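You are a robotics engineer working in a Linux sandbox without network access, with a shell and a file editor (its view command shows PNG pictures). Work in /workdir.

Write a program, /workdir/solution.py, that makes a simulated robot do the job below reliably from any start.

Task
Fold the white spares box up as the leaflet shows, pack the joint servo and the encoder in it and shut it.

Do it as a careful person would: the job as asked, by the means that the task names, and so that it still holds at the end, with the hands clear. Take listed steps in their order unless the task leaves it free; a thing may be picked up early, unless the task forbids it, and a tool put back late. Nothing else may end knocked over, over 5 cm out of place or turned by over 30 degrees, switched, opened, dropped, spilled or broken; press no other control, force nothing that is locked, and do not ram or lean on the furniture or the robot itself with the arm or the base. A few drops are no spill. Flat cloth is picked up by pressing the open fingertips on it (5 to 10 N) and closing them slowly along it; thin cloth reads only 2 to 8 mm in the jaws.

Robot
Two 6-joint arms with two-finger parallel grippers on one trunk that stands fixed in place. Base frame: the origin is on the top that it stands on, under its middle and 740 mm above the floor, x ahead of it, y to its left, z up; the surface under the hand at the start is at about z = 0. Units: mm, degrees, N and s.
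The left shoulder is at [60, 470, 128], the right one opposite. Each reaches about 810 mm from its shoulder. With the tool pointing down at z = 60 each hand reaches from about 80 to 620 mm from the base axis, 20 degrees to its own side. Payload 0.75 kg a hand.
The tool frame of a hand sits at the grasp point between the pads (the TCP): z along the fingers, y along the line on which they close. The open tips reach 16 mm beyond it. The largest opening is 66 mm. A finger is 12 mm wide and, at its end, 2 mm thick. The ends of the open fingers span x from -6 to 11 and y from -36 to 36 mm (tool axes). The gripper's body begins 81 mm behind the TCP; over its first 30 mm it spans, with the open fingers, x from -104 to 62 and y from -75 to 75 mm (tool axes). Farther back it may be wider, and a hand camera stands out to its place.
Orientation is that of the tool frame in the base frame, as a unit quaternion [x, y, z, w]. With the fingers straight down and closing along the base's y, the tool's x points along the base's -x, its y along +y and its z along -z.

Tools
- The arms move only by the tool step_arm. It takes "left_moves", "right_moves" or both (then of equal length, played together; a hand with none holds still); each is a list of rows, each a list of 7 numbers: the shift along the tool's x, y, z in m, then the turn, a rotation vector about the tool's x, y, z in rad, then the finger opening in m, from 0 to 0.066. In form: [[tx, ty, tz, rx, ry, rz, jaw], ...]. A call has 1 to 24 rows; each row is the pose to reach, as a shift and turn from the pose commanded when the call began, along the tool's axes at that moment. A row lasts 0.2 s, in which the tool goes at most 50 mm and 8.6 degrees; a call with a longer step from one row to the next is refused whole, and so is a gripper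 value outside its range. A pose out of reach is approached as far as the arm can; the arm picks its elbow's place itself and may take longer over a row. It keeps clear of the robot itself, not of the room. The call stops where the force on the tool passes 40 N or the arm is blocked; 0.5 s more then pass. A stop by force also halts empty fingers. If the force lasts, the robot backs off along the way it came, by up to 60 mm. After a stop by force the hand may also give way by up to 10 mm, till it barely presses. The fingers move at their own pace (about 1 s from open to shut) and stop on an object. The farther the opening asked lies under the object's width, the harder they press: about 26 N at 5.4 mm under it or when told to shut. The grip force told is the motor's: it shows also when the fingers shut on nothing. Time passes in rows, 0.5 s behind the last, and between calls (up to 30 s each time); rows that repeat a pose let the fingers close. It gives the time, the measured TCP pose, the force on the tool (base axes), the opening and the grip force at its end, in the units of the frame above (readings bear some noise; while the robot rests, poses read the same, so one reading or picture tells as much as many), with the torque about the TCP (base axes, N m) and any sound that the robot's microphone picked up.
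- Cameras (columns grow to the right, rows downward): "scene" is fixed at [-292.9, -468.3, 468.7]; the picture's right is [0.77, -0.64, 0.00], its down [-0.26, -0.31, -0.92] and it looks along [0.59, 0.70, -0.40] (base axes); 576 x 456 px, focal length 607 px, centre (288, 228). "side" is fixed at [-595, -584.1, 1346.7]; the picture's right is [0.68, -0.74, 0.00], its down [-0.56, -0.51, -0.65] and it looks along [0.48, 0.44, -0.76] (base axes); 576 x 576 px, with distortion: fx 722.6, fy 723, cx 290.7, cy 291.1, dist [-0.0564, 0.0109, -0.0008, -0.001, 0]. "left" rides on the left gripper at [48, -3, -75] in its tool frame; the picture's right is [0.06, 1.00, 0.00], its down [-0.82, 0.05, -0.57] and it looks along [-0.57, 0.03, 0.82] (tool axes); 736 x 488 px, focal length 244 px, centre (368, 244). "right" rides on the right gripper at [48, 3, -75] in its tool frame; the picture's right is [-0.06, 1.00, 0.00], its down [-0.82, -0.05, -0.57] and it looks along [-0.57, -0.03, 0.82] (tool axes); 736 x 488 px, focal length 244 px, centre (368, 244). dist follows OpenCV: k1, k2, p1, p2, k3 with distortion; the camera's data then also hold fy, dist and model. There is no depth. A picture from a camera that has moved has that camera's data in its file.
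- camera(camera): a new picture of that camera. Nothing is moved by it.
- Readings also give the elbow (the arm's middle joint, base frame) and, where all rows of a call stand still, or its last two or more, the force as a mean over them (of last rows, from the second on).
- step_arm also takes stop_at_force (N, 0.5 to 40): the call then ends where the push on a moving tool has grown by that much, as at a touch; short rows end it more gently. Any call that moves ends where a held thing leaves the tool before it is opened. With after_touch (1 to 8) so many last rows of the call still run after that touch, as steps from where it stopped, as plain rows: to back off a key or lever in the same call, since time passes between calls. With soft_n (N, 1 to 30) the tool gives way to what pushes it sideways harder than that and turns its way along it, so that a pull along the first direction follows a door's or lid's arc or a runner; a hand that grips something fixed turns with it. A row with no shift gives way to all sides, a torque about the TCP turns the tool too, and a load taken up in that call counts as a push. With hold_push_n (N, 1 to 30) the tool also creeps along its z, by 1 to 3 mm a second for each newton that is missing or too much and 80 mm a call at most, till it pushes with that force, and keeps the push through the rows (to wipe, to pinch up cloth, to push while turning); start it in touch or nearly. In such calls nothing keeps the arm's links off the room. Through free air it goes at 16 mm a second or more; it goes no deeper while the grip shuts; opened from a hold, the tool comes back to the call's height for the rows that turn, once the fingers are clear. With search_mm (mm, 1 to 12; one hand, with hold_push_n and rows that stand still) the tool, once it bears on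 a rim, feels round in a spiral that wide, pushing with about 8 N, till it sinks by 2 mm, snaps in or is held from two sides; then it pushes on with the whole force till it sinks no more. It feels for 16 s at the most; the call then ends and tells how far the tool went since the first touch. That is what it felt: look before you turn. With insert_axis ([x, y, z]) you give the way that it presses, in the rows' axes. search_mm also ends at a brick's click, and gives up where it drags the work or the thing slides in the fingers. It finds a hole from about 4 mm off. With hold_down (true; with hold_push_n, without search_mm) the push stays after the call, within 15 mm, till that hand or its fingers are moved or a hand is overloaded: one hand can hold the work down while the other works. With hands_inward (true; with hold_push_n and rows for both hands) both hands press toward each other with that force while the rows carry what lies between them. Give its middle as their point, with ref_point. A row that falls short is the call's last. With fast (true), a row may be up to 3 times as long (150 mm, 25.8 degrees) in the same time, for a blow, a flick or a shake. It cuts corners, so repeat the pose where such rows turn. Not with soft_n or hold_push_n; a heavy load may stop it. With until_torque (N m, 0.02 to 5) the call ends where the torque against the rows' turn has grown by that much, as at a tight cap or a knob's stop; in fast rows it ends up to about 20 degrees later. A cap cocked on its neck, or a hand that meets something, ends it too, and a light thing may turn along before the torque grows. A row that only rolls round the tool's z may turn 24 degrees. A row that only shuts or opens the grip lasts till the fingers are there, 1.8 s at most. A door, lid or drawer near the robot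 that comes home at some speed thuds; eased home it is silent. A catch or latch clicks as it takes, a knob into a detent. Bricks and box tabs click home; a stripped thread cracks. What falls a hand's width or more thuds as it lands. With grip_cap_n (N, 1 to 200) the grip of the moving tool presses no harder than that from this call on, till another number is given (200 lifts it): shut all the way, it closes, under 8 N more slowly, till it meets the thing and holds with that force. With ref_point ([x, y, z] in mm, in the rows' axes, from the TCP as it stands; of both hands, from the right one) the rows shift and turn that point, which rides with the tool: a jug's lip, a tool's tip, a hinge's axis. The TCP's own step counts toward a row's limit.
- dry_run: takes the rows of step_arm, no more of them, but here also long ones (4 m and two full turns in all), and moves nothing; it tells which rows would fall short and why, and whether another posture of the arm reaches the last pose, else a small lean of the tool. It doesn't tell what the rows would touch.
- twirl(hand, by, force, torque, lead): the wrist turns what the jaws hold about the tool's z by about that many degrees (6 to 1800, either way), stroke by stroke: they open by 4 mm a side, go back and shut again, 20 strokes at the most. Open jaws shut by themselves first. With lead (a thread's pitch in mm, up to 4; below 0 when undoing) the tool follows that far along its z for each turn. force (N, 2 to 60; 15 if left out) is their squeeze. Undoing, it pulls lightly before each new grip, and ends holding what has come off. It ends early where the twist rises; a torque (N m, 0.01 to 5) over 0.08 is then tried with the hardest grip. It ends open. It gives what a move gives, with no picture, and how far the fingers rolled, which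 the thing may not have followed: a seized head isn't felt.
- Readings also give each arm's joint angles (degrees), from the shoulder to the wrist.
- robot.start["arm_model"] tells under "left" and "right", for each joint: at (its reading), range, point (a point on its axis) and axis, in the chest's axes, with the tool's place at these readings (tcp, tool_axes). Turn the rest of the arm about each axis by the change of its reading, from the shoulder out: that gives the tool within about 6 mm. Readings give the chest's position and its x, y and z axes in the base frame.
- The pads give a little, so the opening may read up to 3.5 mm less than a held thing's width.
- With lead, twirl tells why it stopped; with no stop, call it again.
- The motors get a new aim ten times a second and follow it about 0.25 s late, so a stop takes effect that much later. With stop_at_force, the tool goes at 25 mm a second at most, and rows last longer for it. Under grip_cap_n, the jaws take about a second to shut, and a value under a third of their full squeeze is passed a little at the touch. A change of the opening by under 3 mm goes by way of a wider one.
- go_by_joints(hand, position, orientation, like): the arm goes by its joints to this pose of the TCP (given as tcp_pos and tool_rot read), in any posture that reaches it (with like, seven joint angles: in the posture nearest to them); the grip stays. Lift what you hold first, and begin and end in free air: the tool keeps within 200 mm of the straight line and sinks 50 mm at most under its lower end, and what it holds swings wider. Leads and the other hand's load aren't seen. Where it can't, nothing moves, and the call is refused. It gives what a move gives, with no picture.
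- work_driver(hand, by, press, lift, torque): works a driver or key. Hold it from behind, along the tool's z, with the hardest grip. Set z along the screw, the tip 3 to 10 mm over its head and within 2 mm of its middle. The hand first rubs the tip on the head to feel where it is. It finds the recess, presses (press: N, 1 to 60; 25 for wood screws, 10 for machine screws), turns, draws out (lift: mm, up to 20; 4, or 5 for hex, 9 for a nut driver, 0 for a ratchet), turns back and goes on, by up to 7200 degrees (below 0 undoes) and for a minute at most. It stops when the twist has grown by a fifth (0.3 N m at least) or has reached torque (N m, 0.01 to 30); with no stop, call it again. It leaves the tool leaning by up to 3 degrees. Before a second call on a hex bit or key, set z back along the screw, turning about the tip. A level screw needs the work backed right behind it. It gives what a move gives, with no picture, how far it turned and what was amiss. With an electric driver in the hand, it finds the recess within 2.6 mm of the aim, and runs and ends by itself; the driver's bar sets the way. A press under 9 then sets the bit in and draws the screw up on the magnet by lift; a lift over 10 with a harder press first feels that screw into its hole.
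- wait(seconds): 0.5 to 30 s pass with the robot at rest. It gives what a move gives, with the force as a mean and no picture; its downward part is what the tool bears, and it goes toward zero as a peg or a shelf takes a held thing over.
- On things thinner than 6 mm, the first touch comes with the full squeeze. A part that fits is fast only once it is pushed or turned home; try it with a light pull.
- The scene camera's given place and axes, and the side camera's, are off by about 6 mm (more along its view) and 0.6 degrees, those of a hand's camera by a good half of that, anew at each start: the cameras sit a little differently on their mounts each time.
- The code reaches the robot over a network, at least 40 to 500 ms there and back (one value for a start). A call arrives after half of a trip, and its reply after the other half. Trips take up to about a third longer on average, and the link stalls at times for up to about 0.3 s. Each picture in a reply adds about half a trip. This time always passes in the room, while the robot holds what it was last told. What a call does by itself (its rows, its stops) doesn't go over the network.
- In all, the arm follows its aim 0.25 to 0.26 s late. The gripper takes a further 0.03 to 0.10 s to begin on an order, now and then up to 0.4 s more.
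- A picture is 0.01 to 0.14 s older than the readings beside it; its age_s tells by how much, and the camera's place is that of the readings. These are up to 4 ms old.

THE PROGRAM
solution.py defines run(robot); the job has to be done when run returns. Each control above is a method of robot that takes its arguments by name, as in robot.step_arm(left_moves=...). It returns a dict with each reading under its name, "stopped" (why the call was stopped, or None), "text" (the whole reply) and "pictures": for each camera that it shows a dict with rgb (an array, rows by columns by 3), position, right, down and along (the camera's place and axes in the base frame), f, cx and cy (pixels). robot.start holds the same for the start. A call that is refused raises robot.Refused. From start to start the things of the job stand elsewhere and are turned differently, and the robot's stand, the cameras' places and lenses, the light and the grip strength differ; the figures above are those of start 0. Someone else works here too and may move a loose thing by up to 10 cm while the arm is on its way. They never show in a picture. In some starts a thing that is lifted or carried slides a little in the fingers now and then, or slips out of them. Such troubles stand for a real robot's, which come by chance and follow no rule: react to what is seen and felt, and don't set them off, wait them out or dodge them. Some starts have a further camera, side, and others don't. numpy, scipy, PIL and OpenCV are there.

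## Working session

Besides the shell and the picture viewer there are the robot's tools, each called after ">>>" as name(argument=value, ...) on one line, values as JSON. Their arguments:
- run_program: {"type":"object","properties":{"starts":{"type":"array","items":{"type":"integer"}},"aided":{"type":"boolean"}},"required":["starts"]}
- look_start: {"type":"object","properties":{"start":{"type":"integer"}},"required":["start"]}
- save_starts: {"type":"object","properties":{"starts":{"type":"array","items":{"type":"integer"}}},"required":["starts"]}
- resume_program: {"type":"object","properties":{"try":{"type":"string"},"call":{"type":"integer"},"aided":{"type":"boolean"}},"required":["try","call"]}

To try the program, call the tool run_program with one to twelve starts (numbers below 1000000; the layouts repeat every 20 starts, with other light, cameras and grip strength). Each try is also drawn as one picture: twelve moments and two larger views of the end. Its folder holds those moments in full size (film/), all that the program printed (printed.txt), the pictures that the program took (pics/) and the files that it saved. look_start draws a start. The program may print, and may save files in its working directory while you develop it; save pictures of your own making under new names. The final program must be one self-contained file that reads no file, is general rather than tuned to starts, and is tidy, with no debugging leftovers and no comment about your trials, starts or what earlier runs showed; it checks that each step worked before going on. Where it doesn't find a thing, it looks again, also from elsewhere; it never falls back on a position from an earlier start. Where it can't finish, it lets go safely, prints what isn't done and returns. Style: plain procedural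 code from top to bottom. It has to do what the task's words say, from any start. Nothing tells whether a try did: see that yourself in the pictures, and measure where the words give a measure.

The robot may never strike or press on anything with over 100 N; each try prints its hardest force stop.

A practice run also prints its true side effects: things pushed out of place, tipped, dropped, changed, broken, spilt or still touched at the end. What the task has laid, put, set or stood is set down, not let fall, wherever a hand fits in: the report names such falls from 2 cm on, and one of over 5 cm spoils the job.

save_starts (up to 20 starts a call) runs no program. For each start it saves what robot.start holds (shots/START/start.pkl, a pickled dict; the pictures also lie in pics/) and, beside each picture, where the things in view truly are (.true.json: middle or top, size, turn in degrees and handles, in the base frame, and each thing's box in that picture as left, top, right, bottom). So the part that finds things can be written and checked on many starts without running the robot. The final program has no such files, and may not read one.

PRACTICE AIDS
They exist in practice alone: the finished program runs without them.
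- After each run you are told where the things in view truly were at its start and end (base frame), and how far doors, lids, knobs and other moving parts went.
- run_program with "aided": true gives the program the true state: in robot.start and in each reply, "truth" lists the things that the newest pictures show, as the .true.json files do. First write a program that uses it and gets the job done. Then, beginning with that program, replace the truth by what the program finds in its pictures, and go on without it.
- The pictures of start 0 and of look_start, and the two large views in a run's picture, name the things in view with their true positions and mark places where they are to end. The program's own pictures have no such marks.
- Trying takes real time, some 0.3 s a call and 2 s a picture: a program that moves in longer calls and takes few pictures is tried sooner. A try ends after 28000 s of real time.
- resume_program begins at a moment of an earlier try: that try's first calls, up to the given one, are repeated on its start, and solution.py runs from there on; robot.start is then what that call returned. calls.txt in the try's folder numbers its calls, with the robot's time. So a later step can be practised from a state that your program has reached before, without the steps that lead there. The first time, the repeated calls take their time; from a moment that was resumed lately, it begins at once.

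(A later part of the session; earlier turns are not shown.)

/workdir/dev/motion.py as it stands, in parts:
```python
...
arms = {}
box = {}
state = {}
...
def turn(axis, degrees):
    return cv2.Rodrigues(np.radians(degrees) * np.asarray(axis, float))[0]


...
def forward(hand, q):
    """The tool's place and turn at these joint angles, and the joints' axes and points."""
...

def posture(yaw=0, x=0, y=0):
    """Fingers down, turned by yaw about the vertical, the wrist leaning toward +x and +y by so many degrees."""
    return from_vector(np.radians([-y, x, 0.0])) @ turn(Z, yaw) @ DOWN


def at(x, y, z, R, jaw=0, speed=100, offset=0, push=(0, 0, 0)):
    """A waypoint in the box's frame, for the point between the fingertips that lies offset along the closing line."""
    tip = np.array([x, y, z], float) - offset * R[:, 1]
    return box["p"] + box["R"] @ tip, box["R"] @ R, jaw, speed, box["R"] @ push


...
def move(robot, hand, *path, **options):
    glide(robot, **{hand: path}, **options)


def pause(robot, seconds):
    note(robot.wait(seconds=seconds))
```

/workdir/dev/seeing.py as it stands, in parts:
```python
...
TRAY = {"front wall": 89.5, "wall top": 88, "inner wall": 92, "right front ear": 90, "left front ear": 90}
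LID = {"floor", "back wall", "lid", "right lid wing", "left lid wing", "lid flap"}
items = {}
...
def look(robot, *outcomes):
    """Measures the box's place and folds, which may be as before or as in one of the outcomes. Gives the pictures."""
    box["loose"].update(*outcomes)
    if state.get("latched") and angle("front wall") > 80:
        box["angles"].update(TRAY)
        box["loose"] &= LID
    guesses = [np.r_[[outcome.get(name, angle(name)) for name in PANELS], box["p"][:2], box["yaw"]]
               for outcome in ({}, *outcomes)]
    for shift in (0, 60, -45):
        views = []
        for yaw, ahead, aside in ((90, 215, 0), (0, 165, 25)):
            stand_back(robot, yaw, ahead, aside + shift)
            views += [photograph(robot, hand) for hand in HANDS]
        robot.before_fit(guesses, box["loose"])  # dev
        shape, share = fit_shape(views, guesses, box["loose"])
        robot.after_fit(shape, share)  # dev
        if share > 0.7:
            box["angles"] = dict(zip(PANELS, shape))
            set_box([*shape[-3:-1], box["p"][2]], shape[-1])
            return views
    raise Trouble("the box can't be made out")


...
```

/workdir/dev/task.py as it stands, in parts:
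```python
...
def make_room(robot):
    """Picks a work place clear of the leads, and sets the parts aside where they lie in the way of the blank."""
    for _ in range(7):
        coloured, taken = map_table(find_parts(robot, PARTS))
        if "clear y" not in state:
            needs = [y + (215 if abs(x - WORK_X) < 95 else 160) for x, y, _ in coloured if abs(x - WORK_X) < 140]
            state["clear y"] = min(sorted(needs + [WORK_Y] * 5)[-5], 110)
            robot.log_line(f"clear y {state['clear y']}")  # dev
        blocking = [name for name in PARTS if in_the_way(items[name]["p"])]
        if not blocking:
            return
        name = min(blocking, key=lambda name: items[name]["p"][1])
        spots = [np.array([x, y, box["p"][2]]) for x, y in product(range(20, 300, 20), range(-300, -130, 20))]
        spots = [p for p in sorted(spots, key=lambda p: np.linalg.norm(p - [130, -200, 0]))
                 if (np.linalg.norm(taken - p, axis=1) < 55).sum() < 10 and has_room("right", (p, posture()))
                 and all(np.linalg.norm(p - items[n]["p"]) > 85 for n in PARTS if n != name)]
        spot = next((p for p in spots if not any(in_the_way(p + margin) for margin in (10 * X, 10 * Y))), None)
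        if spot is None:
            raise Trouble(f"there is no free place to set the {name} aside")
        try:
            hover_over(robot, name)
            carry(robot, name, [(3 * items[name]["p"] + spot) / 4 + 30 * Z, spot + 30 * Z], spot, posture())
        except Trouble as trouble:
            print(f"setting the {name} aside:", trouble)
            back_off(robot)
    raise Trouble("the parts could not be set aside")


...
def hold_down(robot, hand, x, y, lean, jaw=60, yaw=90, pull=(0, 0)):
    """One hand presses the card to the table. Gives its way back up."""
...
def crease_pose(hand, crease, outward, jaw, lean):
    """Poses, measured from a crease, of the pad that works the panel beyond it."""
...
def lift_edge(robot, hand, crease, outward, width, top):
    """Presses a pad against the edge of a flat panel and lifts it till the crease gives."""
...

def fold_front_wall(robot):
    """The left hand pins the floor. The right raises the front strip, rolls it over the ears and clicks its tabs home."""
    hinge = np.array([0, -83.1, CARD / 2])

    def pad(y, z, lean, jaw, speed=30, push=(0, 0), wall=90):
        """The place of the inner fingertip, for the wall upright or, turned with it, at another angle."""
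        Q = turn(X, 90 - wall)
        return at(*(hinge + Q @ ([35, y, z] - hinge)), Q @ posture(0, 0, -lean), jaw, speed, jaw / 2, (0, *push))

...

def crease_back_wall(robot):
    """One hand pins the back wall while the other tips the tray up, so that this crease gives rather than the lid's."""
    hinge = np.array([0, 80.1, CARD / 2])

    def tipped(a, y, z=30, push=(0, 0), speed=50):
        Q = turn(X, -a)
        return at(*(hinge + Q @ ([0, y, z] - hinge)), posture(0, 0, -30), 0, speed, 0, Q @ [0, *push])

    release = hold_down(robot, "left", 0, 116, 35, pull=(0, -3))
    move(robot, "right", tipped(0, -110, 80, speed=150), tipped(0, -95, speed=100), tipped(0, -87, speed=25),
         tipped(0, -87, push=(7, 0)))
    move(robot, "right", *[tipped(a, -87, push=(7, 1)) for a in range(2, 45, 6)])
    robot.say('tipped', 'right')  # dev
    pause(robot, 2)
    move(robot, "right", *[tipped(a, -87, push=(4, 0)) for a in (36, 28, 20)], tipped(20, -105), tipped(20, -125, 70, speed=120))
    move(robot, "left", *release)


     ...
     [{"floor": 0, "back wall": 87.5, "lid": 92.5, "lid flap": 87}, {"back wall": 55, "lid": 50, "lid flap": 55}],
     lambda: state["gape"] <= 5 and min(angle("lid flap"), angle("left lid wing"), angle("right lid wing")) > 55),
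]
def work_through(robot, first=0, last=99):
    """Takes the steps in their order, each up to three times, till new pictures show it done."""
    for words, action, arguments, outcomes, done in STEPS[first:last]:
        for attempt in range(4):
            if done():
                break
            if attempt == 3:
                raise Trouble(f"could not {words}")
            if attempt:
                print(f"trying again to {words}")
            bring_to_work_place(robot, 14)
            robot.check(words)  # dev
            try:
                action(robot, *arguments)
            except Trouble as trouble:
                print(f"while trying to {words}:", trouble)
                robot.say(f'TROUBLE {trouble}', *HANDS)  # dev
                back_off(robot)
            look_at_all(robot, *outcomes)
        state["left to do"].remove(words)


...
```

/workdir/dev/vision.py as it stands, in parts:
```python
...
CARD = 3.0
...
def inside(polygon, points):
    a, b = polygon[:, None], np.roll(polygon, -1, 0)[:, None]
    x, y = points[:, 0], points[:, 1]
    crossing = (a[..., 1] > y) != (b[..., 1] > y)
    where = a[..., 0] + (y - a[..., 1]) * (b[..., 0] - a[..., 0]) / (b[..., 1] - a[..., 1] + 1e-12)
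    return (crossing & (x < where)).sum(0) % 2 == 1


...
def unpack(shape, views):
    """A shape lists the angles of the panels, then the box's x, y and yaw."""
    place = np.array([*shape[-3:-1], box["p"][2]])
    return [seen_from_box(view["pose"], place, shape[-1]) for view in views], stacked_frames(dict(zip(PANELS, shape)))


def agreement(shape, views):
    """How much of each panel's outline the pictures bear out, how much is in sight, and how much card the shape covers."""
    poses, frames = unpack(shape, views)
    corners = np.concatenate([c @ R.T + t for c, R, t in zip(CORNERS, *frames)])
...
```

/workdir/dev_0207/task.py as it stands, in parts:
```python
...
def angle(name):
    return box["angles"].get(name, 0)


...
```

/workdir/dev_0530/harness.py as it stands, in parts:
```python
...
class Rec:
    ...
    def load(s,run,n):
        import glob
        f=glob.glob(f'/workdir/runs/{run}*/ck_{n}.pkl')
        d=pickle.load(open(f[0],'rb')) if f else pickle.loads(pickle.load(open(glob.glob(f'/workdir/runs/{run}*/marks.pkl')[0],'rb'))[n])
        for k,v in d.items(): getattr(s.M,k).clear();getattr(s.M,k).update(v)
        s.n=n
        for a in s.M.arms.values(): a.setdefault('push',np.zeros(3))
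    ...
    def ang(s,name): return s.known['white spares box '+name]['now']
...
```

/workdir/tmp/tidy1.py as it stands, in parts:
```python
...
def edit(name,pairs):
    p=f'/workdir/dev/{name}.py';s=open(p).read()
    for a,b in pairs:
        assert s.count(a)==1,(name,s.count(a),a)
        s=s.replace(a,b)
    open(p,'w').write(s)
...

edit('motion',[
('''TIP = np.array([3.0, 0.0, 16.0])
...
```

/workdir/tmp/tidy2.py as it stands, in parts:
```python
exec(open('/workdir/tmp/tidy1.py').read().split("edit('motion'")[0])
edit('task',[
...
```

```bash
cd /workdir; grep -B3 -A1 "hitch.*held" runs/065_start302/log.txt | sed -E 's/ F\[[^]]*\]//g' | cut -c1-150 | head -20; grep -h -A1 "pushed" runs/06[25]*/log.txt | grep -oE "F\[[^]]*\] w3|LS=[0-9]+|RS=[0-9]+" | tr '\n' ' ' | cut -c1-1500; cat > solution.py <<'EOF'
import sys; sys.path.insert(0,'/workdir/dev')
import task as M
from task import *
from harness import Rec
def run(robot):
    robot=Rec(robot,M); robot.load('065_start106',218)
    robot.log_line=print
    hinge = np.array([0, -83.1, CARD / 2])
    def pad(y, z, lean, jaw, speed=30, push=(0, 0), wall=90):
        Q = turn(X, 90 - wall)
        return at(*(hinge + Q @ ([35, y, z] - hinge)), Q @ posture(0, 0, -lean), jaw, speed, jaw / 2, (0, *push))
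    def on_top(z, force=0):
        return at(35, -77, z, posture(-30), 0, 30, 0, (0, 0, -force))
    def say(l):
        robot.say(l,'right');print('    ',[round(robot.ang(n),1) for n in ('front wall','wall top','inner wall','right side','right front ear')])
    pause(robot,.5);say('start')
    for f in (3,7,11):
        move(robot,'right',pad(-79.6,5,0,0,push=(0,-f)));say(f'drag {f}')
    move(robot, "right", *[pad(-62, 6.5, 0, 27)] * 3);say('released')
    move(robot, "right", pad(-66, 64, 0, 27, 100), on_top(64), on_top(64), on_top(53));say('on top')
    for force in (10, 18, 24):
        move(robot, "right", on_top(53, force));say(f'press {force}')
EOF
```

```text
[252] roll 27 r[ 34.5 -73.5  24.2] err[-0.5 -0.1 -0.9] w27.3 | WT=97 FW=88 IW=52
[253] roll 14 r[ 34.7 -72.7  12. ] err[-0.3 -1.2 -2. ] w27.4 | IW=62
[254] roll 7 r[ 34.9 -70.9   7.3] err[-0.1  0.6  0.3] w27.4 | 
   hitch stopped in row 5 (right hand): the held thing left the tool; the commanded pose is now the measured one
   hitch stopped in row 2 (right hand): the held thing left the tool; the commanded pose is now the measured one
[258] pinched r[ 35.5 -78.7  15.9] err[0.5 0.9 9.4] w8.1 | IW=110 FW=90 WT=70
F[13. -1. 16.] w3 RS=151 RS=95 F[-13.   7.  18.] w3 LS=157 F[10.  2. 17.] w3 RS=150 RS=95 F[-13.   3.  19.] w3 LS=156 F[10.  3. 18.] w3 RS=152 RS=95 F[-12.   7.  25.] w3 LS=157 F[ 7.  7. 18.] w3 RS=151 RS=95 F[-7. -2. 20.] w3 LS=155 F[13. -3. 16.] w3 RS=152 RS=95 F[-11.   6.  22.] w3 LS=157 F[12. -3. 16.] w3 RS=150 RS=95 F[-9.  0. 15.] w3 LS=156 F[11.  0. 17.] w3 RS=152 RS=95 F[-12.   4.  19.] w3 LS=156 F[ 8.  4. 18.] w3 RS=150 RS=94 F[-8.  0. 20.] w3 LS=155 F[10.  0. 15.] w3 RS=152 RS=94 F[-7.  3. 20.] w3 LS=156 F[13. -1. 18.] w3 RS=151 RS=94 F[-11.   1.  20.] w3 LS=156 F[11.  2. 17.] w3 RS=150 RS=94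 F[-9.  5. 19.] w3 LS=156 F[ 8.  5. 18.] w3 RS=150 RS=94 F[-9.  4. 24.] w3 LS=157 
```

>>> resume_program(try="065_start106", call=218, aided=true)

```text
start 106: the program ran to its end; ended at 526 s after 9 calls; force stops 0; side effects: spares box is still touched; spares box roll is still touched; picture: runs/066_start106/film.png
truly, at the start (base frame, mm): white spares box middle [269.0, 126.0, 2.0], turned 18.0 degrees; joint servo middle [169.0, -41.0, 11.0], turned -146.0 degrees; white spares box inside top [268.0, 127.0, 3.0], turned 18.0 degrees; encoder middle [491.0, -20.0, 10.0], turned 148.0 degrees; white spares box inner wall middle [318.0, -28.0, 2.0], turned to 0.0 degrees (shut 90.0, open 0.0); white spares box wall top middle [310.0, -2.0, 2.0], turned to 0.0 degrees (shut 90.0, open 0.0); white spares box right back ear middle [333.0, 257.0, 2.0], turned to 0.0 degrees (shut 90.0, open 0.0); white spares box right side middle [365.0, 156.0, 2.0], turned to -0.0 degrees (shut 90.0, open 0.0); white spares box front wall middle [301.0, 24.0, 2.0], turned to -0.0 degrees (shut 90.0, open 0.0); leaflet middle [592.0, 251.0, 133.0], turned -98.0 degrees; white spares box right front ear middle [398.0, 54.0, 2.0], turned to -0.0 degrees (shut 90.0, open 0.0); white spares box left front ear middle [205.0, -8.0, 2.0], turned to -0.0 degrees (shut 90.0, open 0.0); white spares box right lid wing middle [292.0, 354.0, 2.0], turned to 0.0 degrees (shut 90.0, open 0.0); white spares box back wall middle [237.0, 227.0, 2.0], turned to -0.0 degrees (shut 90.0, open 0.0); red patch lead middle [317.0, -241.0, 3.0]; yellow patch lead middle [402.0, -241.0, 3.0]
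truly, at the end (base frame, mm): white spares box middle [205.0, 39.0, 2.0], turned 2.0 degrees; joint servo middle [122.0, -222.0, 10.0], turned -90.0 degrees; white spares box inside top [205.0, 40.0, 3.0], turned 2.0 degrees; encoder middle [491.0, -20.0, 10.0], turned 148.0 degrees; white spares box wall top middle [208.0, -40.0, 50.0], turned to 91.5 degrees (shut 90.0, open 0.0); white spares box right front ear middle [254.0, -38.0, 26.0], turned to 89.6 degrees (shut 90.0, open 0.0); white spares box inner wall middle [207.0, -36.0, 26.0], turned to 87.7 degrees (shut 90.0, open 0.0); white spares box front wall middle [208.0, -43.0, 26.0], turned to 89.4 degrees (shut 90.0, open 0.0); white spares box left side middle [129.0, 36.0, 26.0], turned to 90.0 degrees (shut 90.0, open 0.0); white spares box left back ear middle [154.0, 117.0, 26.0], turned to 85.4 degrees (shut 90.0, open 0.0); white spares box back wall middle [202.0, 145.0, 2.0], turned to 0.1 degrees (shut 90.0, open 0.0); white spares box right back ear middle [251.0, 121.0, 26.0], turned to 84.7 degrees (shut 90.0, open 0.0); white spares box left front ear middle [160.0, -41.0, 26.0], turned to 89.6 degrees (shut 90.0, open 0.0); white spares box right side middle [281.0, 41.0, 26.0], turned to 90.9 degrees (shut 90.0, open 0.0); white spares box lid middle [199.0, 246.0, 2.0], turned to -0.2 degrees (shut 90.0, open 0.0); white spares box left lid wing middle [108.0, 246.0, 2.0], turned to 0.4 degrees (shut 90.0, open 0.0)
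truly, parts that move: white spares box inner wall turns from 90 (shut) to 0 (open) degrees: 0 at the start, -0.1 to 109.6 on the way, 87.7 at the end; white spares box wall top turns from 90 (shut) to 0 (open) degrees: 0 at the start, -1 to 97.2 on the way, 91.5 at the end; white spares box right back ear turns from 90 (shut) to 0 (open) degrees: 0 at the start, -76 to 153 on the way, 84.7 at the end; white spares box right side turns from 90 (shut) to 0 (open) degrees: -0 at the start, -0 to 160.1 on the way, 90.9 at the end; white spares box front wall turns from 90 (shut) to 0 (open) degrees: -0 at the start, -0.1 to 91.2 on the way, 89.4 at the end; white spares box right front ear turns from 90 (shut) to 0 (open) degrees: -0 at the start, -76 to 154.8 on the way, 89.6 at the end; white spares box left front ear turns from 90 (shut) to 0 (open) degrees: -0 at the start, -64.2 to 153.6 on the way, 89.6 at the end; white spares box right lid wing turns from 90 (shut) to 0 (open) degrees: 0 at the start, 0 to 0.3 on the way, 0.2 at the end
[219] start r[ 33.7 -79.7   9.4] err[-1.3 -0.1  2.9] F[-2. -4.  0.] w8.2 | box[205  39   2   0] servo[ 122 -222   10  -90    0] coder[491 -20  10 148   0] RFE=90 FW=90 IW=110 WT=71 LS=90 LBE=85 LFE=90 RBE=85 RS=91
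     [90.0, 70.6, 109.5, 90.9, 89.6]
[220] drag 3 r[ 33.6 -79.7   9.3] err[-1.4 -0.1  4.3] F[-4. -8.  2.] w8.2 | 
     [90.0, 70.7, 109.4, 90.9, 89.6]
[221] drag 7 r[ 33.6 -79.7   9.2] err[-1.4 -0.1  4.2] F[-2. -3. 10.] w8.2 | 
     [90.0, 70.7, 109.4, 90.9, 89.6]
[222] drag 11 r[ 33.6 -79.6   9.2] err[-1.4 -0.   4.2] F[ 1.  3. 17.] w8.2 | 
     [89.9, 71.1, 109.1, 90.9, 89.6]
[223] released r[ 34.5 -76.9   4. ] err[-0.5 -1.4 -2.5] F[ 2.  5. -0.] w27.5 | IW=103 WT=76
     [89.6, 75.8, 103.1, 90.9, 89.6]
[224] on top r[ 34.6 -78.   52.6] err[-0.4 -1.  -0.4] F[ 0.  1. -1.] w0.0 | 
     [89.6, 76.4, 102.5, 90.9, 89.6]
   [225] heard click, click
[225] press 10 r[ 35.  -77.3  52.3] err[-0.  -0.3 -0.7] F[ 2.  5. 14.] w0.0 | WT=80 IW=98
     [89.8, 80.5, 98.5, 90.9, 89.6]
[226] press 18 r[ 35.  -77.4  51.1] err[-0.  -0.4 -1.9] F[-1. -3. 12.] w0.0 | WT=90 IW=89
     [89.4, 90.5, 88.6, 90.9, 89.6]
[227] press 24 r[ 35.  -77.4  50.9] err[-0.  -0.4 -2.1] F[ 3.  4. 22.] w0.0 | 
     [89.4, 91.4, 87.7, 90.9, 89.6]
```

```bash
cd /workdir; python - <<'EOF'
exec(open('/workdir/tmp/tidy1.py').read().split("edit('motion'")[0])
s=open('/workdir/dev/task.py').read()
a=s.index('def fold_front_wall(robot):');b=s.index('def crease_back_wall(robot):')
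new='''def pad(y, z, lean, jaw, speed=30, push=(0, 0), wall=90):
    """A waypoint for the inner of two fingertips astride the front wall, with the wall upright or at another angle."""
    hinge, Q = np.array([0, -83.1, CARD / 2]), turn(X, 90 - wall)
    return at(*(hinge + Q @ ([35, y, z] - hinge)), Q @ posture(0, 0, -lean), jaw, speed, jaw / 2, (0, *push))


def raise_front_strip(robot):
    """Breaks the inner wall's crease, then sweeps the whole strip upright."""
    pose = crease_pose("right", np.array([-8, -83.1]), (0, -1), 30, -10)
    move(robot, "right", pose(110, 90, speed=200))
    if angle("inner wall") < 10:
        lift_edge(robot, "right", np.array([-8, -135.6]), (0, -1), 50.3, 52)
    move(robot, "right", pose(110, 2), pose(100, 2, (-5, 0), 20))
    move(robot, "right", *[pose(out, z, (-3, 1)) for out, z in ((92, 20), (78, 42), (58, 60), (38, 72), (18, 78), (0, 80))])
    robot.say('curled', 'right')  # dev
    move(robot, "right", pose(18, 78), pose(70, 66), pose(90, 110, speed=100))


def roll_front_strip(robot):
    """The outer fingertip keeps the front wall upright while the inner one goes round its top and down inside."""
    rolling = [(-75, 64, 50, 16, (8, -6)), (-69, 59, 40, 22, (7, -8)), (-66.5, 52, 30, 22, (4, -9)), (-66, 43, 20, 22, (0, -7)),
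               (-60, 27, 8, 27, (-1, -5)), (-58, 14, 0, 27, (-1, -4)), (-58, 7, 0, 27, (-1, -2))]
    if angle("wall top") < 30:
        move(robot, "right", pad(-175, 90, 30, 16, 120), pad(-165, 50, 50, 16, 100))
        move(robot, "right", *[pad(y, z, 50, 16, 40) for y, z in ((-122, 50), (-100, 60), (-85, 64))])
    else:
        # A strip that is curled already is taken from above.
        wall = np.clip(angle("front wall"), 45, 90)
        move(robot, "right", pad(-70, 125, 10, 40, 150, wall=wall), pad(-58, 75, 20, 40, 100, wall=wall),
             pad(-54, 55, 20, 40, wall=wall))
        move(robot, "right", *[pad(-54 + 6 * s, 55 + 4 * s, 20 + 10 * s, 40, 40, wall=wall + s * (90 - wall))
                               for s in np.linspace(0, 1, 5)])
        robot.say('hooked', 'right')  # dev
        rolling = [(-66, 58, 30, 22, (4, -3))] + rolling[2:]
    for y, z, lean, jaw, push in rolling:
        move(robot, "right", pad(y, z, lean, jaw, 20, push))
        robot.say(f'roll {z}', 'right')  # dev


def press_tabs_home(robot, z):
    """Pinches the two walls together at a height and presses on their top. Tells whether the pinch closed."""
    def on_top(z, force=0):
        return at(35, -77, z, posture(-30), 0, 30, 0, (0, 0, -force))

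    move(robot, "right", pad(-58, z, 0, 27, 100), pad(-66, z, 0, 20, 20))
    move(robot, "right", *[pad(-79.6, z, 0, 0, push=(0, 2))] * 4, grip_cap_n=200)
    robot.say('pinched', 'right')  # dev
    level("right")
    if arms["right"]["width"] >= 9.8:
        move(robot, "right", *[pad(-58, z, 0, 27)] * 3)
        return False
    # The pads pull down as they let go, so that the tabs catch in their slots before the inner wall springs back.
    move(robot, "right", pad(-79.6, 5, 0, 0, push=(0, -12)))
    move(robot, "right", *[pad(-72.6, 5, 0, 14, push=(0, -12))] * 3, *[pad(-62, 7, 0, 27)] * 2)
    robot.say('let go', 'right')  # dev
    move(robot, "right", pad(-66, 64, 0, 27, 100), on_top(64))
    level("right")
    move(robot, "right", on_top(64), on_top(53))
    for force in (10, 18, 24):
        move(robot, "right", on_top(53, force))
        robot.say(f'press {force}', 'right')  # dev
    move(robot, "right", on_top(53), on_top(66), pad(-66, 66, 0, 27), pad(-66, 64, 0, 27))
    return True


def fold_front_wall(robot):
    """The left hand pins the floor. The right raises the front strip, rolls it over the ears and clicks its tabs home."""
    release = hold_down(robot, "left", -17, 10, 30, 0, 0, (0, -5))
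    if angle("front wall") < 20:
        raise_front_strip(robot)
    roll_front_strip(robot)
    state["clicked"] = False
    for z in (6.5, 5, 8, 5):
        pressed = press_tabs_home(robot, z)
        if pressed and state["clicked"]:
            break
    # Tabs that are home already don't click again; then two goes that ended with a press have to do.
    state["latched"] = state["clicked"] or pressed and state.get("pressed")
    state["pressed"] = pressed
    move(robot, "right", pad(-60, 70, 0, 30, 100), pad(-100, 130, 0, 30, 100))
    move(robot, "left", *release)


'''
open('/workdir/dev/task.py','w').write(s[:a]+new+s[b:])
edit('task',[('angle("right lid wing")) > 55','angle("right lid wing")) > 40')])
edit('motion',[('''def posture(''','''def level(hand):
    """After a stop the commanded height is a guess. This corrects it by where the hand has come to rest."""
    arm = arms[hand]
    if state["adrift"]:
        p, R = arm["sent"]
        arm["sent"] = p + (arm["read"][0] - forward(hand, arm["aim"])[0]) * Z, R


def posture(''')])
EOF
cat > solution.py <<'EOF'
import sys; sys.path.insert(0,'/workdir/dev')
import task as M
from task import *
from harness import Rec
def run(robot):
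    robot=Rec(robot,M); robot.load('065_start106',218)
    robot.log_line=print
    move(robot, "right", *[pad(-62, 6.5, 0, 27)] * 3);robot.say('released','right')
    print(press_tabs_home(robot,6.5),state['clicked'])
EOF
grep -n "heard\|clicked" dev/*.py | head
```

```text
dev/harness.py:12:            if r.get('heard'): s.log_line(f"   [{s.n}] heard {r['heard']}")
dev/motion.py:77:    state["clicked"] = state.get("clicked") or "click" in str(reply.get("heard"))
dev/task.py:421:    state["clicked"] = False
dev/task.py:424:        if pressed and state["clicked"]:
dev/task.py:427:    state["latched"] = state["clicked"] or pressed and state.get("pressed")
```

>>> resume_program(try="065_start106", call=218, aided=true)

```text
start 106: the program ran to its end; ended at 534 s after 11 calls; force stops 0; side effects: spares box is still touched; picture: runs/067_start106/film.png
truly, at the start (base frame, mm): white spares box middle [269.0, 126.0, 2.0], turned 18.0 degrees; joint servo middle [169.0, -41.0, 11.0], turned -146.0 degrees; white spares box inside top [268.0, 127.0, 3.0], turned 18.0 degrees; encoder middle [491.0, -20.0, 10.0], turned 148.0 degrees; white spares box inner wall middle [318.0, -28.0, 2.0], turned to 0.0 degrees (shut 90.0, open 0.0); white spares box wall top middle [310.0, -2.0, 2.0], turned to 0.0 degrees (shut 90.0, open 0.0); white spares box right back ear middle [333.0, 257.0, 2.0], turned to 0.0 degrees (shut 90.0, open 0.0); white spares box right side middle [365.0, 156.0, 2.0], turned to -0.0 degrees (shut 90.0, open 0.0); white spares box front wall middle [301.0, 24.0, 2.0], turned to -0.0 degrees (shut 90.0, open 0.0); leaflet middle [592.0, 251.0, 133.0], turned -98.0 degrees; white spares box right front ear middle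 [398.0, 54.0, 2.0], turned to -0.0 degrees (shut 90.0, open 0.0); white spares box left front ear middle [205.0, -8.0, 2.0], turned to -0.0 degrees (shut 90.0, open 0.0); white spares box right lid wing middle [292.0, 354.0, 2.0], turned to 0.0 degrees (shut 90.0, open 0.0); white spares box back wall middle [237.0, 227.0, 2.0], turned to -0.0 degrees (shut 90.0, open 0.0); red patch lead middle [317.0, -241.0, 3.0]; yellow patch lead middle [402.0, -241.0, 3.0]
truly, at the end (base frame, mm): white spares box middle [205.0, 39.0, 2.0], turned 2.0 degrees; joint servo middle [122.0, -222.0, 10.0], turned -90.0 degrees; white spares box inside top [205.0, 40.0, 3.0], turned 2.0 degrees; encoder middle [491.0, -20.0, 10.0], turned 148.0 degrees; white spares box wall top middle [208.0, -40.0, 50.0], turned to 91.3 degrees (shut 90.0, open 0.0); white spares box left side middle [129.0, 36.0, 26.0], turned to 90.0 degrees (shut 90.0, open 0.0); white spares box front wall middle [208.0, -43.0, 26.0], turned to 89.4 degrees (shut 90.0, open 0.0); white spares box inner wall middle [208.0, -36.0, 26.0], turned to 87.9 degrees (shut 90.0, open 0.0); white spares box left back ear middle [154.0, 117.0, 26.0], turned to 85.4 degrees (shut 90.0, open 0.0); white spares box back wall middle [202.0, 145.0, 2.0], turned to 0.2 degrees (shut 90.0, open 0.0); white spares box right back ear middle [251.0, 121.0, 26.0], turned to 84.7 degrees (shut 90.0, open 0.0); white spares box right side middle [281.0, 41.0, 26.0], turned to 90.9 degrees (shut 90.0, open 0.0); white spares box left front ear middle [161.0, -41.0, 26.0], turned to 89.6 degrees (shut 90.0, open 0.0); white spares box lid middle [198.0, 246.0, 2.0], turned to -0.2 degrees (shut 90.0, open 0.0); white spares box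 left lid wing middle [108.0, 246.0, 2.0], turned to 0.4 degrees (shut 90.0, open 0.0); white spares box right lid wing middle [289.0, 252.0, 2.0], turned to 0.2 degrees (shut 90.0, open 0.0)
truly, parts that move: white spares box inner wall turns from 90 (shut) to 0 (open) degrees: 0 at the start, 0 to 109.6 on the way, 87.9 at the end; white spares box wall top turns from 90 (shut) to 0 (open) degrees: 0 at the start, 0 to 91.3 on the way, 91.3 at the end; white spares box right back ear turns from 90 (shut) to 0 (open) degrees: 0 at the start, 0 to 84.7 on the way, 84.7 at the end; white spares box right side turns from 90 (shut) to 0 (open) degrees: -0 at the start, -0 to 90.9 on the way, 90.9 at the end; white spares box front wall turns from 90 (shut) to 0 (open) degrees: -0 at the start, -0 to 90 on the way, 89.4 at the end; white spares box right front ear turns from 90 (shut) to 0 (open) degrees: -0 at the start, -0 to -0 on the way, -0 at the end; white spares box left front ear turns from 90 (shut) to 0 (open) degrees: -0 at the start, -0 to 89.6 on the way, 89.6 at the end; white spares box right lid wing turns from 90 (shut) to 0 (open) degrees: 0 at the start, 0 to 0.2 on the way, 0.2 at the end
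[219] released r[ 33.8 -76.4   6.8] err[-1.2 -0.9  0.3] F[-1. -2. -1.] w27.3 | box[205  39   2   0] servo[ 122 -222   10  -90    0] coder[491 -20  10 148   0] IW=101 FW=90 WT=78 LS=90 LBE=85 LFE=90 RS=91 RBE=85
   [221] heard click, click
[221] pinched r[ 34.7 -79.5   6. ] err[-0.3  0.1 -0.5] F[0. 1. 0.] w8.2 | WT=80
[223] let go r[ 34.5 -77.2   5.2] err[-0.5 -1.7 -1.8] F[ 1. -1. -2.] w27.4 | IW=99
[226] press 10 r[ 35.3 -78.3  52.1] err[ 0.3 -1.3 -0.9] F[ 3.  6. 11.] w0.0 | 
[227] press 18 r[ 35.5 -78.1  51.6] err[ 0.5 -1.1 -1.4] F[ 3.  6. 19.] w0.0 | WT=87 IW=92
[228] press 24 r[ 35.5 -78.1  51.1] err[ 0.5 -1.1 -1.9] F[-1.  2. 20.] w0.0 | WT=91 IW=88
True True
```

```bash
cd /workdir; python - <<'EOF'
exec(open('/workdir/tmp/tidy1.py').read().split("edit('motion'")[0])
edit('seeing',[('''    if state.get("latched") and angle("front wall") > 80:
        box["angles"].update(TRAY)
        box["loose"] &= LID
''',''),
('''shape[-1])
            return views
''','''shape[-1])
            if state.get("latched") and angle("front wall") > 80:
                box["angles"].update(TRAY)
                box["loose"] &= LID
            return views
''')])
EOF
python merge.py
python - <<'EOF'
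import re,glob,collections
T=collections.defaultdict(list)
for f in sorted(glob.glob('/workdir/runs/06[25]_*/log.txt')):
    A={};step='';n=collections.Counter()
    for l in open(f):
        if l.startswith('=='): step=l[3:].split(':')[0]
        m=re.match(r'\[\d+\] (\w+(?: in)?)',l)
        if '|' in l: A.update({k:int(v) for k,v in re.findall(r'(\w+)=(-?\d+)',l.split('|')[1])})
        if not m: continue
        lab=m[1];keys={'fold the right side up':['RS'],'fold the left side up':['LS'],'fold the back ears in':['RBE','LBE','RS','LS'],'fold the front ears in':['RFE','LFE','RS','LS'],'crease the back wall':['BW'],'raise the back wall':['BW','LID'],'fold the wings in':['RW','LW'],'fold the flap in':['FL','BW'],'shut the lid':['LID','FL']}.get(step,[])
        if lab!='look' and step in('fold the back ears in','fold the front ears in','fold the wings in','fold the flap in'): continue
        for k in keys: T[step,lab,k].append(A.get(k,0))
for k,v in T.items(): print(k,sorted(v))
EOF
```

```text
('fold the right side up', 'lifted', 'RS') [7, 7, 7, 9, 10, 10, 40, 41, 42, 42, 44, 46]
('fold the right side up', 'raised', 'RS') [45, 46, 49, 52, 53, 53, 55, 56, 58, 59, 59, 60]
('fold the right side up', 'pushed', 'RS') [150, 150, 150, 150, 150, 151, 151, 151, 152, 152, 152, 152]
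('fold the right side up', 'look', 'RS') [94, 94, 94, 94, 94, 95, 95, 95, 95, 95, 95, 95]
('fold the left side up', 'lifted', 'LS') [4, 7, 8, 9, 40, 41, 41, 42, 43, 46, 46, 47]
('fold the left side up', 'raised', 'LS') [42, 51, 54, 54, 55, 56, 57, 58, 58, 58, 58, 60]
('fold the left side up', 'pushed', 'LS') [155, 155, 156, 156, 156, 156, 156, 156, 157, 157, 157, 157]
('fold the left side up', 'look', 'LS') [154, 155, 155, 156, 156, 156, 156, 156, 156, 157, 157, 157, 157]
('fold the back ears in', 'look', 'RBE') [84, 85, 85, 85, 86, 88, 88, 88, 88, 89, 89, 89]
('fold the back ears in', 'look', 'LBE') [85, 85, 85, 86, 86, 88, 88, 88, 88, 89, 89, 89]
('fold the back ears in', 'look', 'RS') [89, 89, 90, 90, 90, 90, 90, 90, 90, 91, 91, 92]
('fold the back ears in', 'look', 'LS') [89, 89, 89, 90, 91, 91, 91, 91, 91, 92, 92, 93]
('fold the front ears in', 'look', 'RFE') [90, 90, 90, 90, 90, 90, 90, 91, 91, 91, 91, 92]
('fold the front ears in', 'look', 'LFE') [89, 89, 90, 90, 90, 90, 90, 91, 91, 91, 91, 91]
('fold the front ears in', 'look', 'RS') [89, 90, 90, 90, 90, 90, 90, 91, 91, 91, 91, 92]
('fold the front ears in', 'look', 'LS') [89, 90, 90, 91, 91, 91, 91, 91, 92, 92, 92, 92]
('crease the back wall', 'tipped', 'BW') [43, 43, 44, 44, 44, 44, 44, 45, 45, 45, 45, 46]
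('crease the back wall', 'look', 'BW') [15, 16, 16, 16, 16, 16, 16, 16, 16, 16, 17, 18]
('raise the back wall', 'raised', 'BW') [90, 90, 90, 90, 90, 90, 90, 90, 90, 90, 90, 90]
('raise the back wall', 'raised', 'LID') [16, 16, 16, 16, 16, 16, 17, 17, 17, 17, 17, 17]
('raise the back wall', 'look', 'BW') [41, 41, 41, 41, 41, 41, 41, 42, 42, 42, 42, 42]
('raise the back wall', 'look', 'LID') [4, 4, 4, 4, 4, 4, 4, 4, 4, 5, 5, 5]
('fold the wings in', 'look', 'RW') [88, 88, 88, 88, 88, 88, 88, 89, 89, 89, 89, 89]
('fold the wings in', 'look', 'LW') [88, 88, 88, 89, 89, 89, 89, 89, 89, 89, 89, 90]
('fold the flap in', 'look', 'FL') [43, 43, 43, 43, 43, 45, 45, 45, 45, 45, 45, 46]
('fold the flap in', 'look', 'BW') [34, 35, 35, 35, 36, 36, 36, 36, 36, 37, 37, 38]
('shut the lid', 'upright', 'LID') [46, 46, 47, 47, 48, 49, 49, 49, 50, 50, 50, 50]
('shut the lid', 'upright', 'FL') [43, 43, 43, 43, 43, 45, 45, 45, 45, 45, 45, 46]
('shut the lid', 'lowered', 'LID') [65, 65, 66, 66, 67, 67, 67, 67, 67, 67, 67, 68]
('shut the lid', 'lowered', 'FL') [43, 43, 43, 43, 43, 45, 45, 45, 45, 45, 45, 46]
('shut the lid', 'flap in', 'LID') [67, 68, 69, 69, 69, 70, 70, 70, 70, 70, 71, 71]
('shut the lid', 'flap in', 'FL') [95, 96, 97, 98, 98, 98, 101, 102, 104, 105, 105, 107]
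('shut the lid', 'entered', 'LID') [78, 78, 79, 79, 79, 79, 80, 80, 81, 82, 83, 83]
('shut the lid', 'entered', 'FL') [95, 98, 99, 99, 100, 101, 101, 102, 102, 103, 105, 107]
('shut the lid', 'down', 'LID') [91, 92, 92, 92, 92, 92, 92, 92, 92, 92, 92, 92]
('shut the lid', 'down', 'FL') [87, 87, 88, 88, 88, 88, 88, 88, 88, 88, 88, 88]
('shut the lid', 'look', 'LID') [91, 92, 92, 92, 92, 92, 92, 92, 92, 92, 92, 92]
('shut the lid', 'look', 'FL') [87, 87, 88, 88, 88, 88, 88, 88, 88, 88, 88, 88]
('fold the left side up', 'TROUBLE', 'LS') [154]
```

```bash
cd /workdir; python - <<'EOF'
exec(open('/workdir/tmp/tidy1.py').read().split("edit('motion'")[0])
edit('task',[('each up to three times','each up to five times'),
('''        for attempt in range(4):
''','''        for attempt in range(6):
'''),('if attempt == 3:','if attempt == 5:'),('    for _ in range(7):\n        coloured','    for _ in range(9):\n        coloured')])
EOF
python merge.py; OMP_NUM_THREADS=1 python tmp/fake.py 40 4 9 11; awk 'length($0)>130' solution.py | wc -l; grep -c "dev$" solution.py; cp solution.py tmp/solution_068.py
```

```text
roll the front wall over 37
     ('roll_front_strip:385', 'hands') rail-rail 8
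     ('press_tabs_home:394', 'hands') rail-rail 8
     ('press_tabs_home:395', 'hands') rail-rail 8
     ('press_tabs_home:402', 'hands') rail-rail 8
     ('press_tabs_home:403', 'hands') rail-rail 8
     ('press_tabs_home:405', 'hands') rail-rail 8
pack the servo 208
shut the lid 249
303.89999999999975
0
0
```

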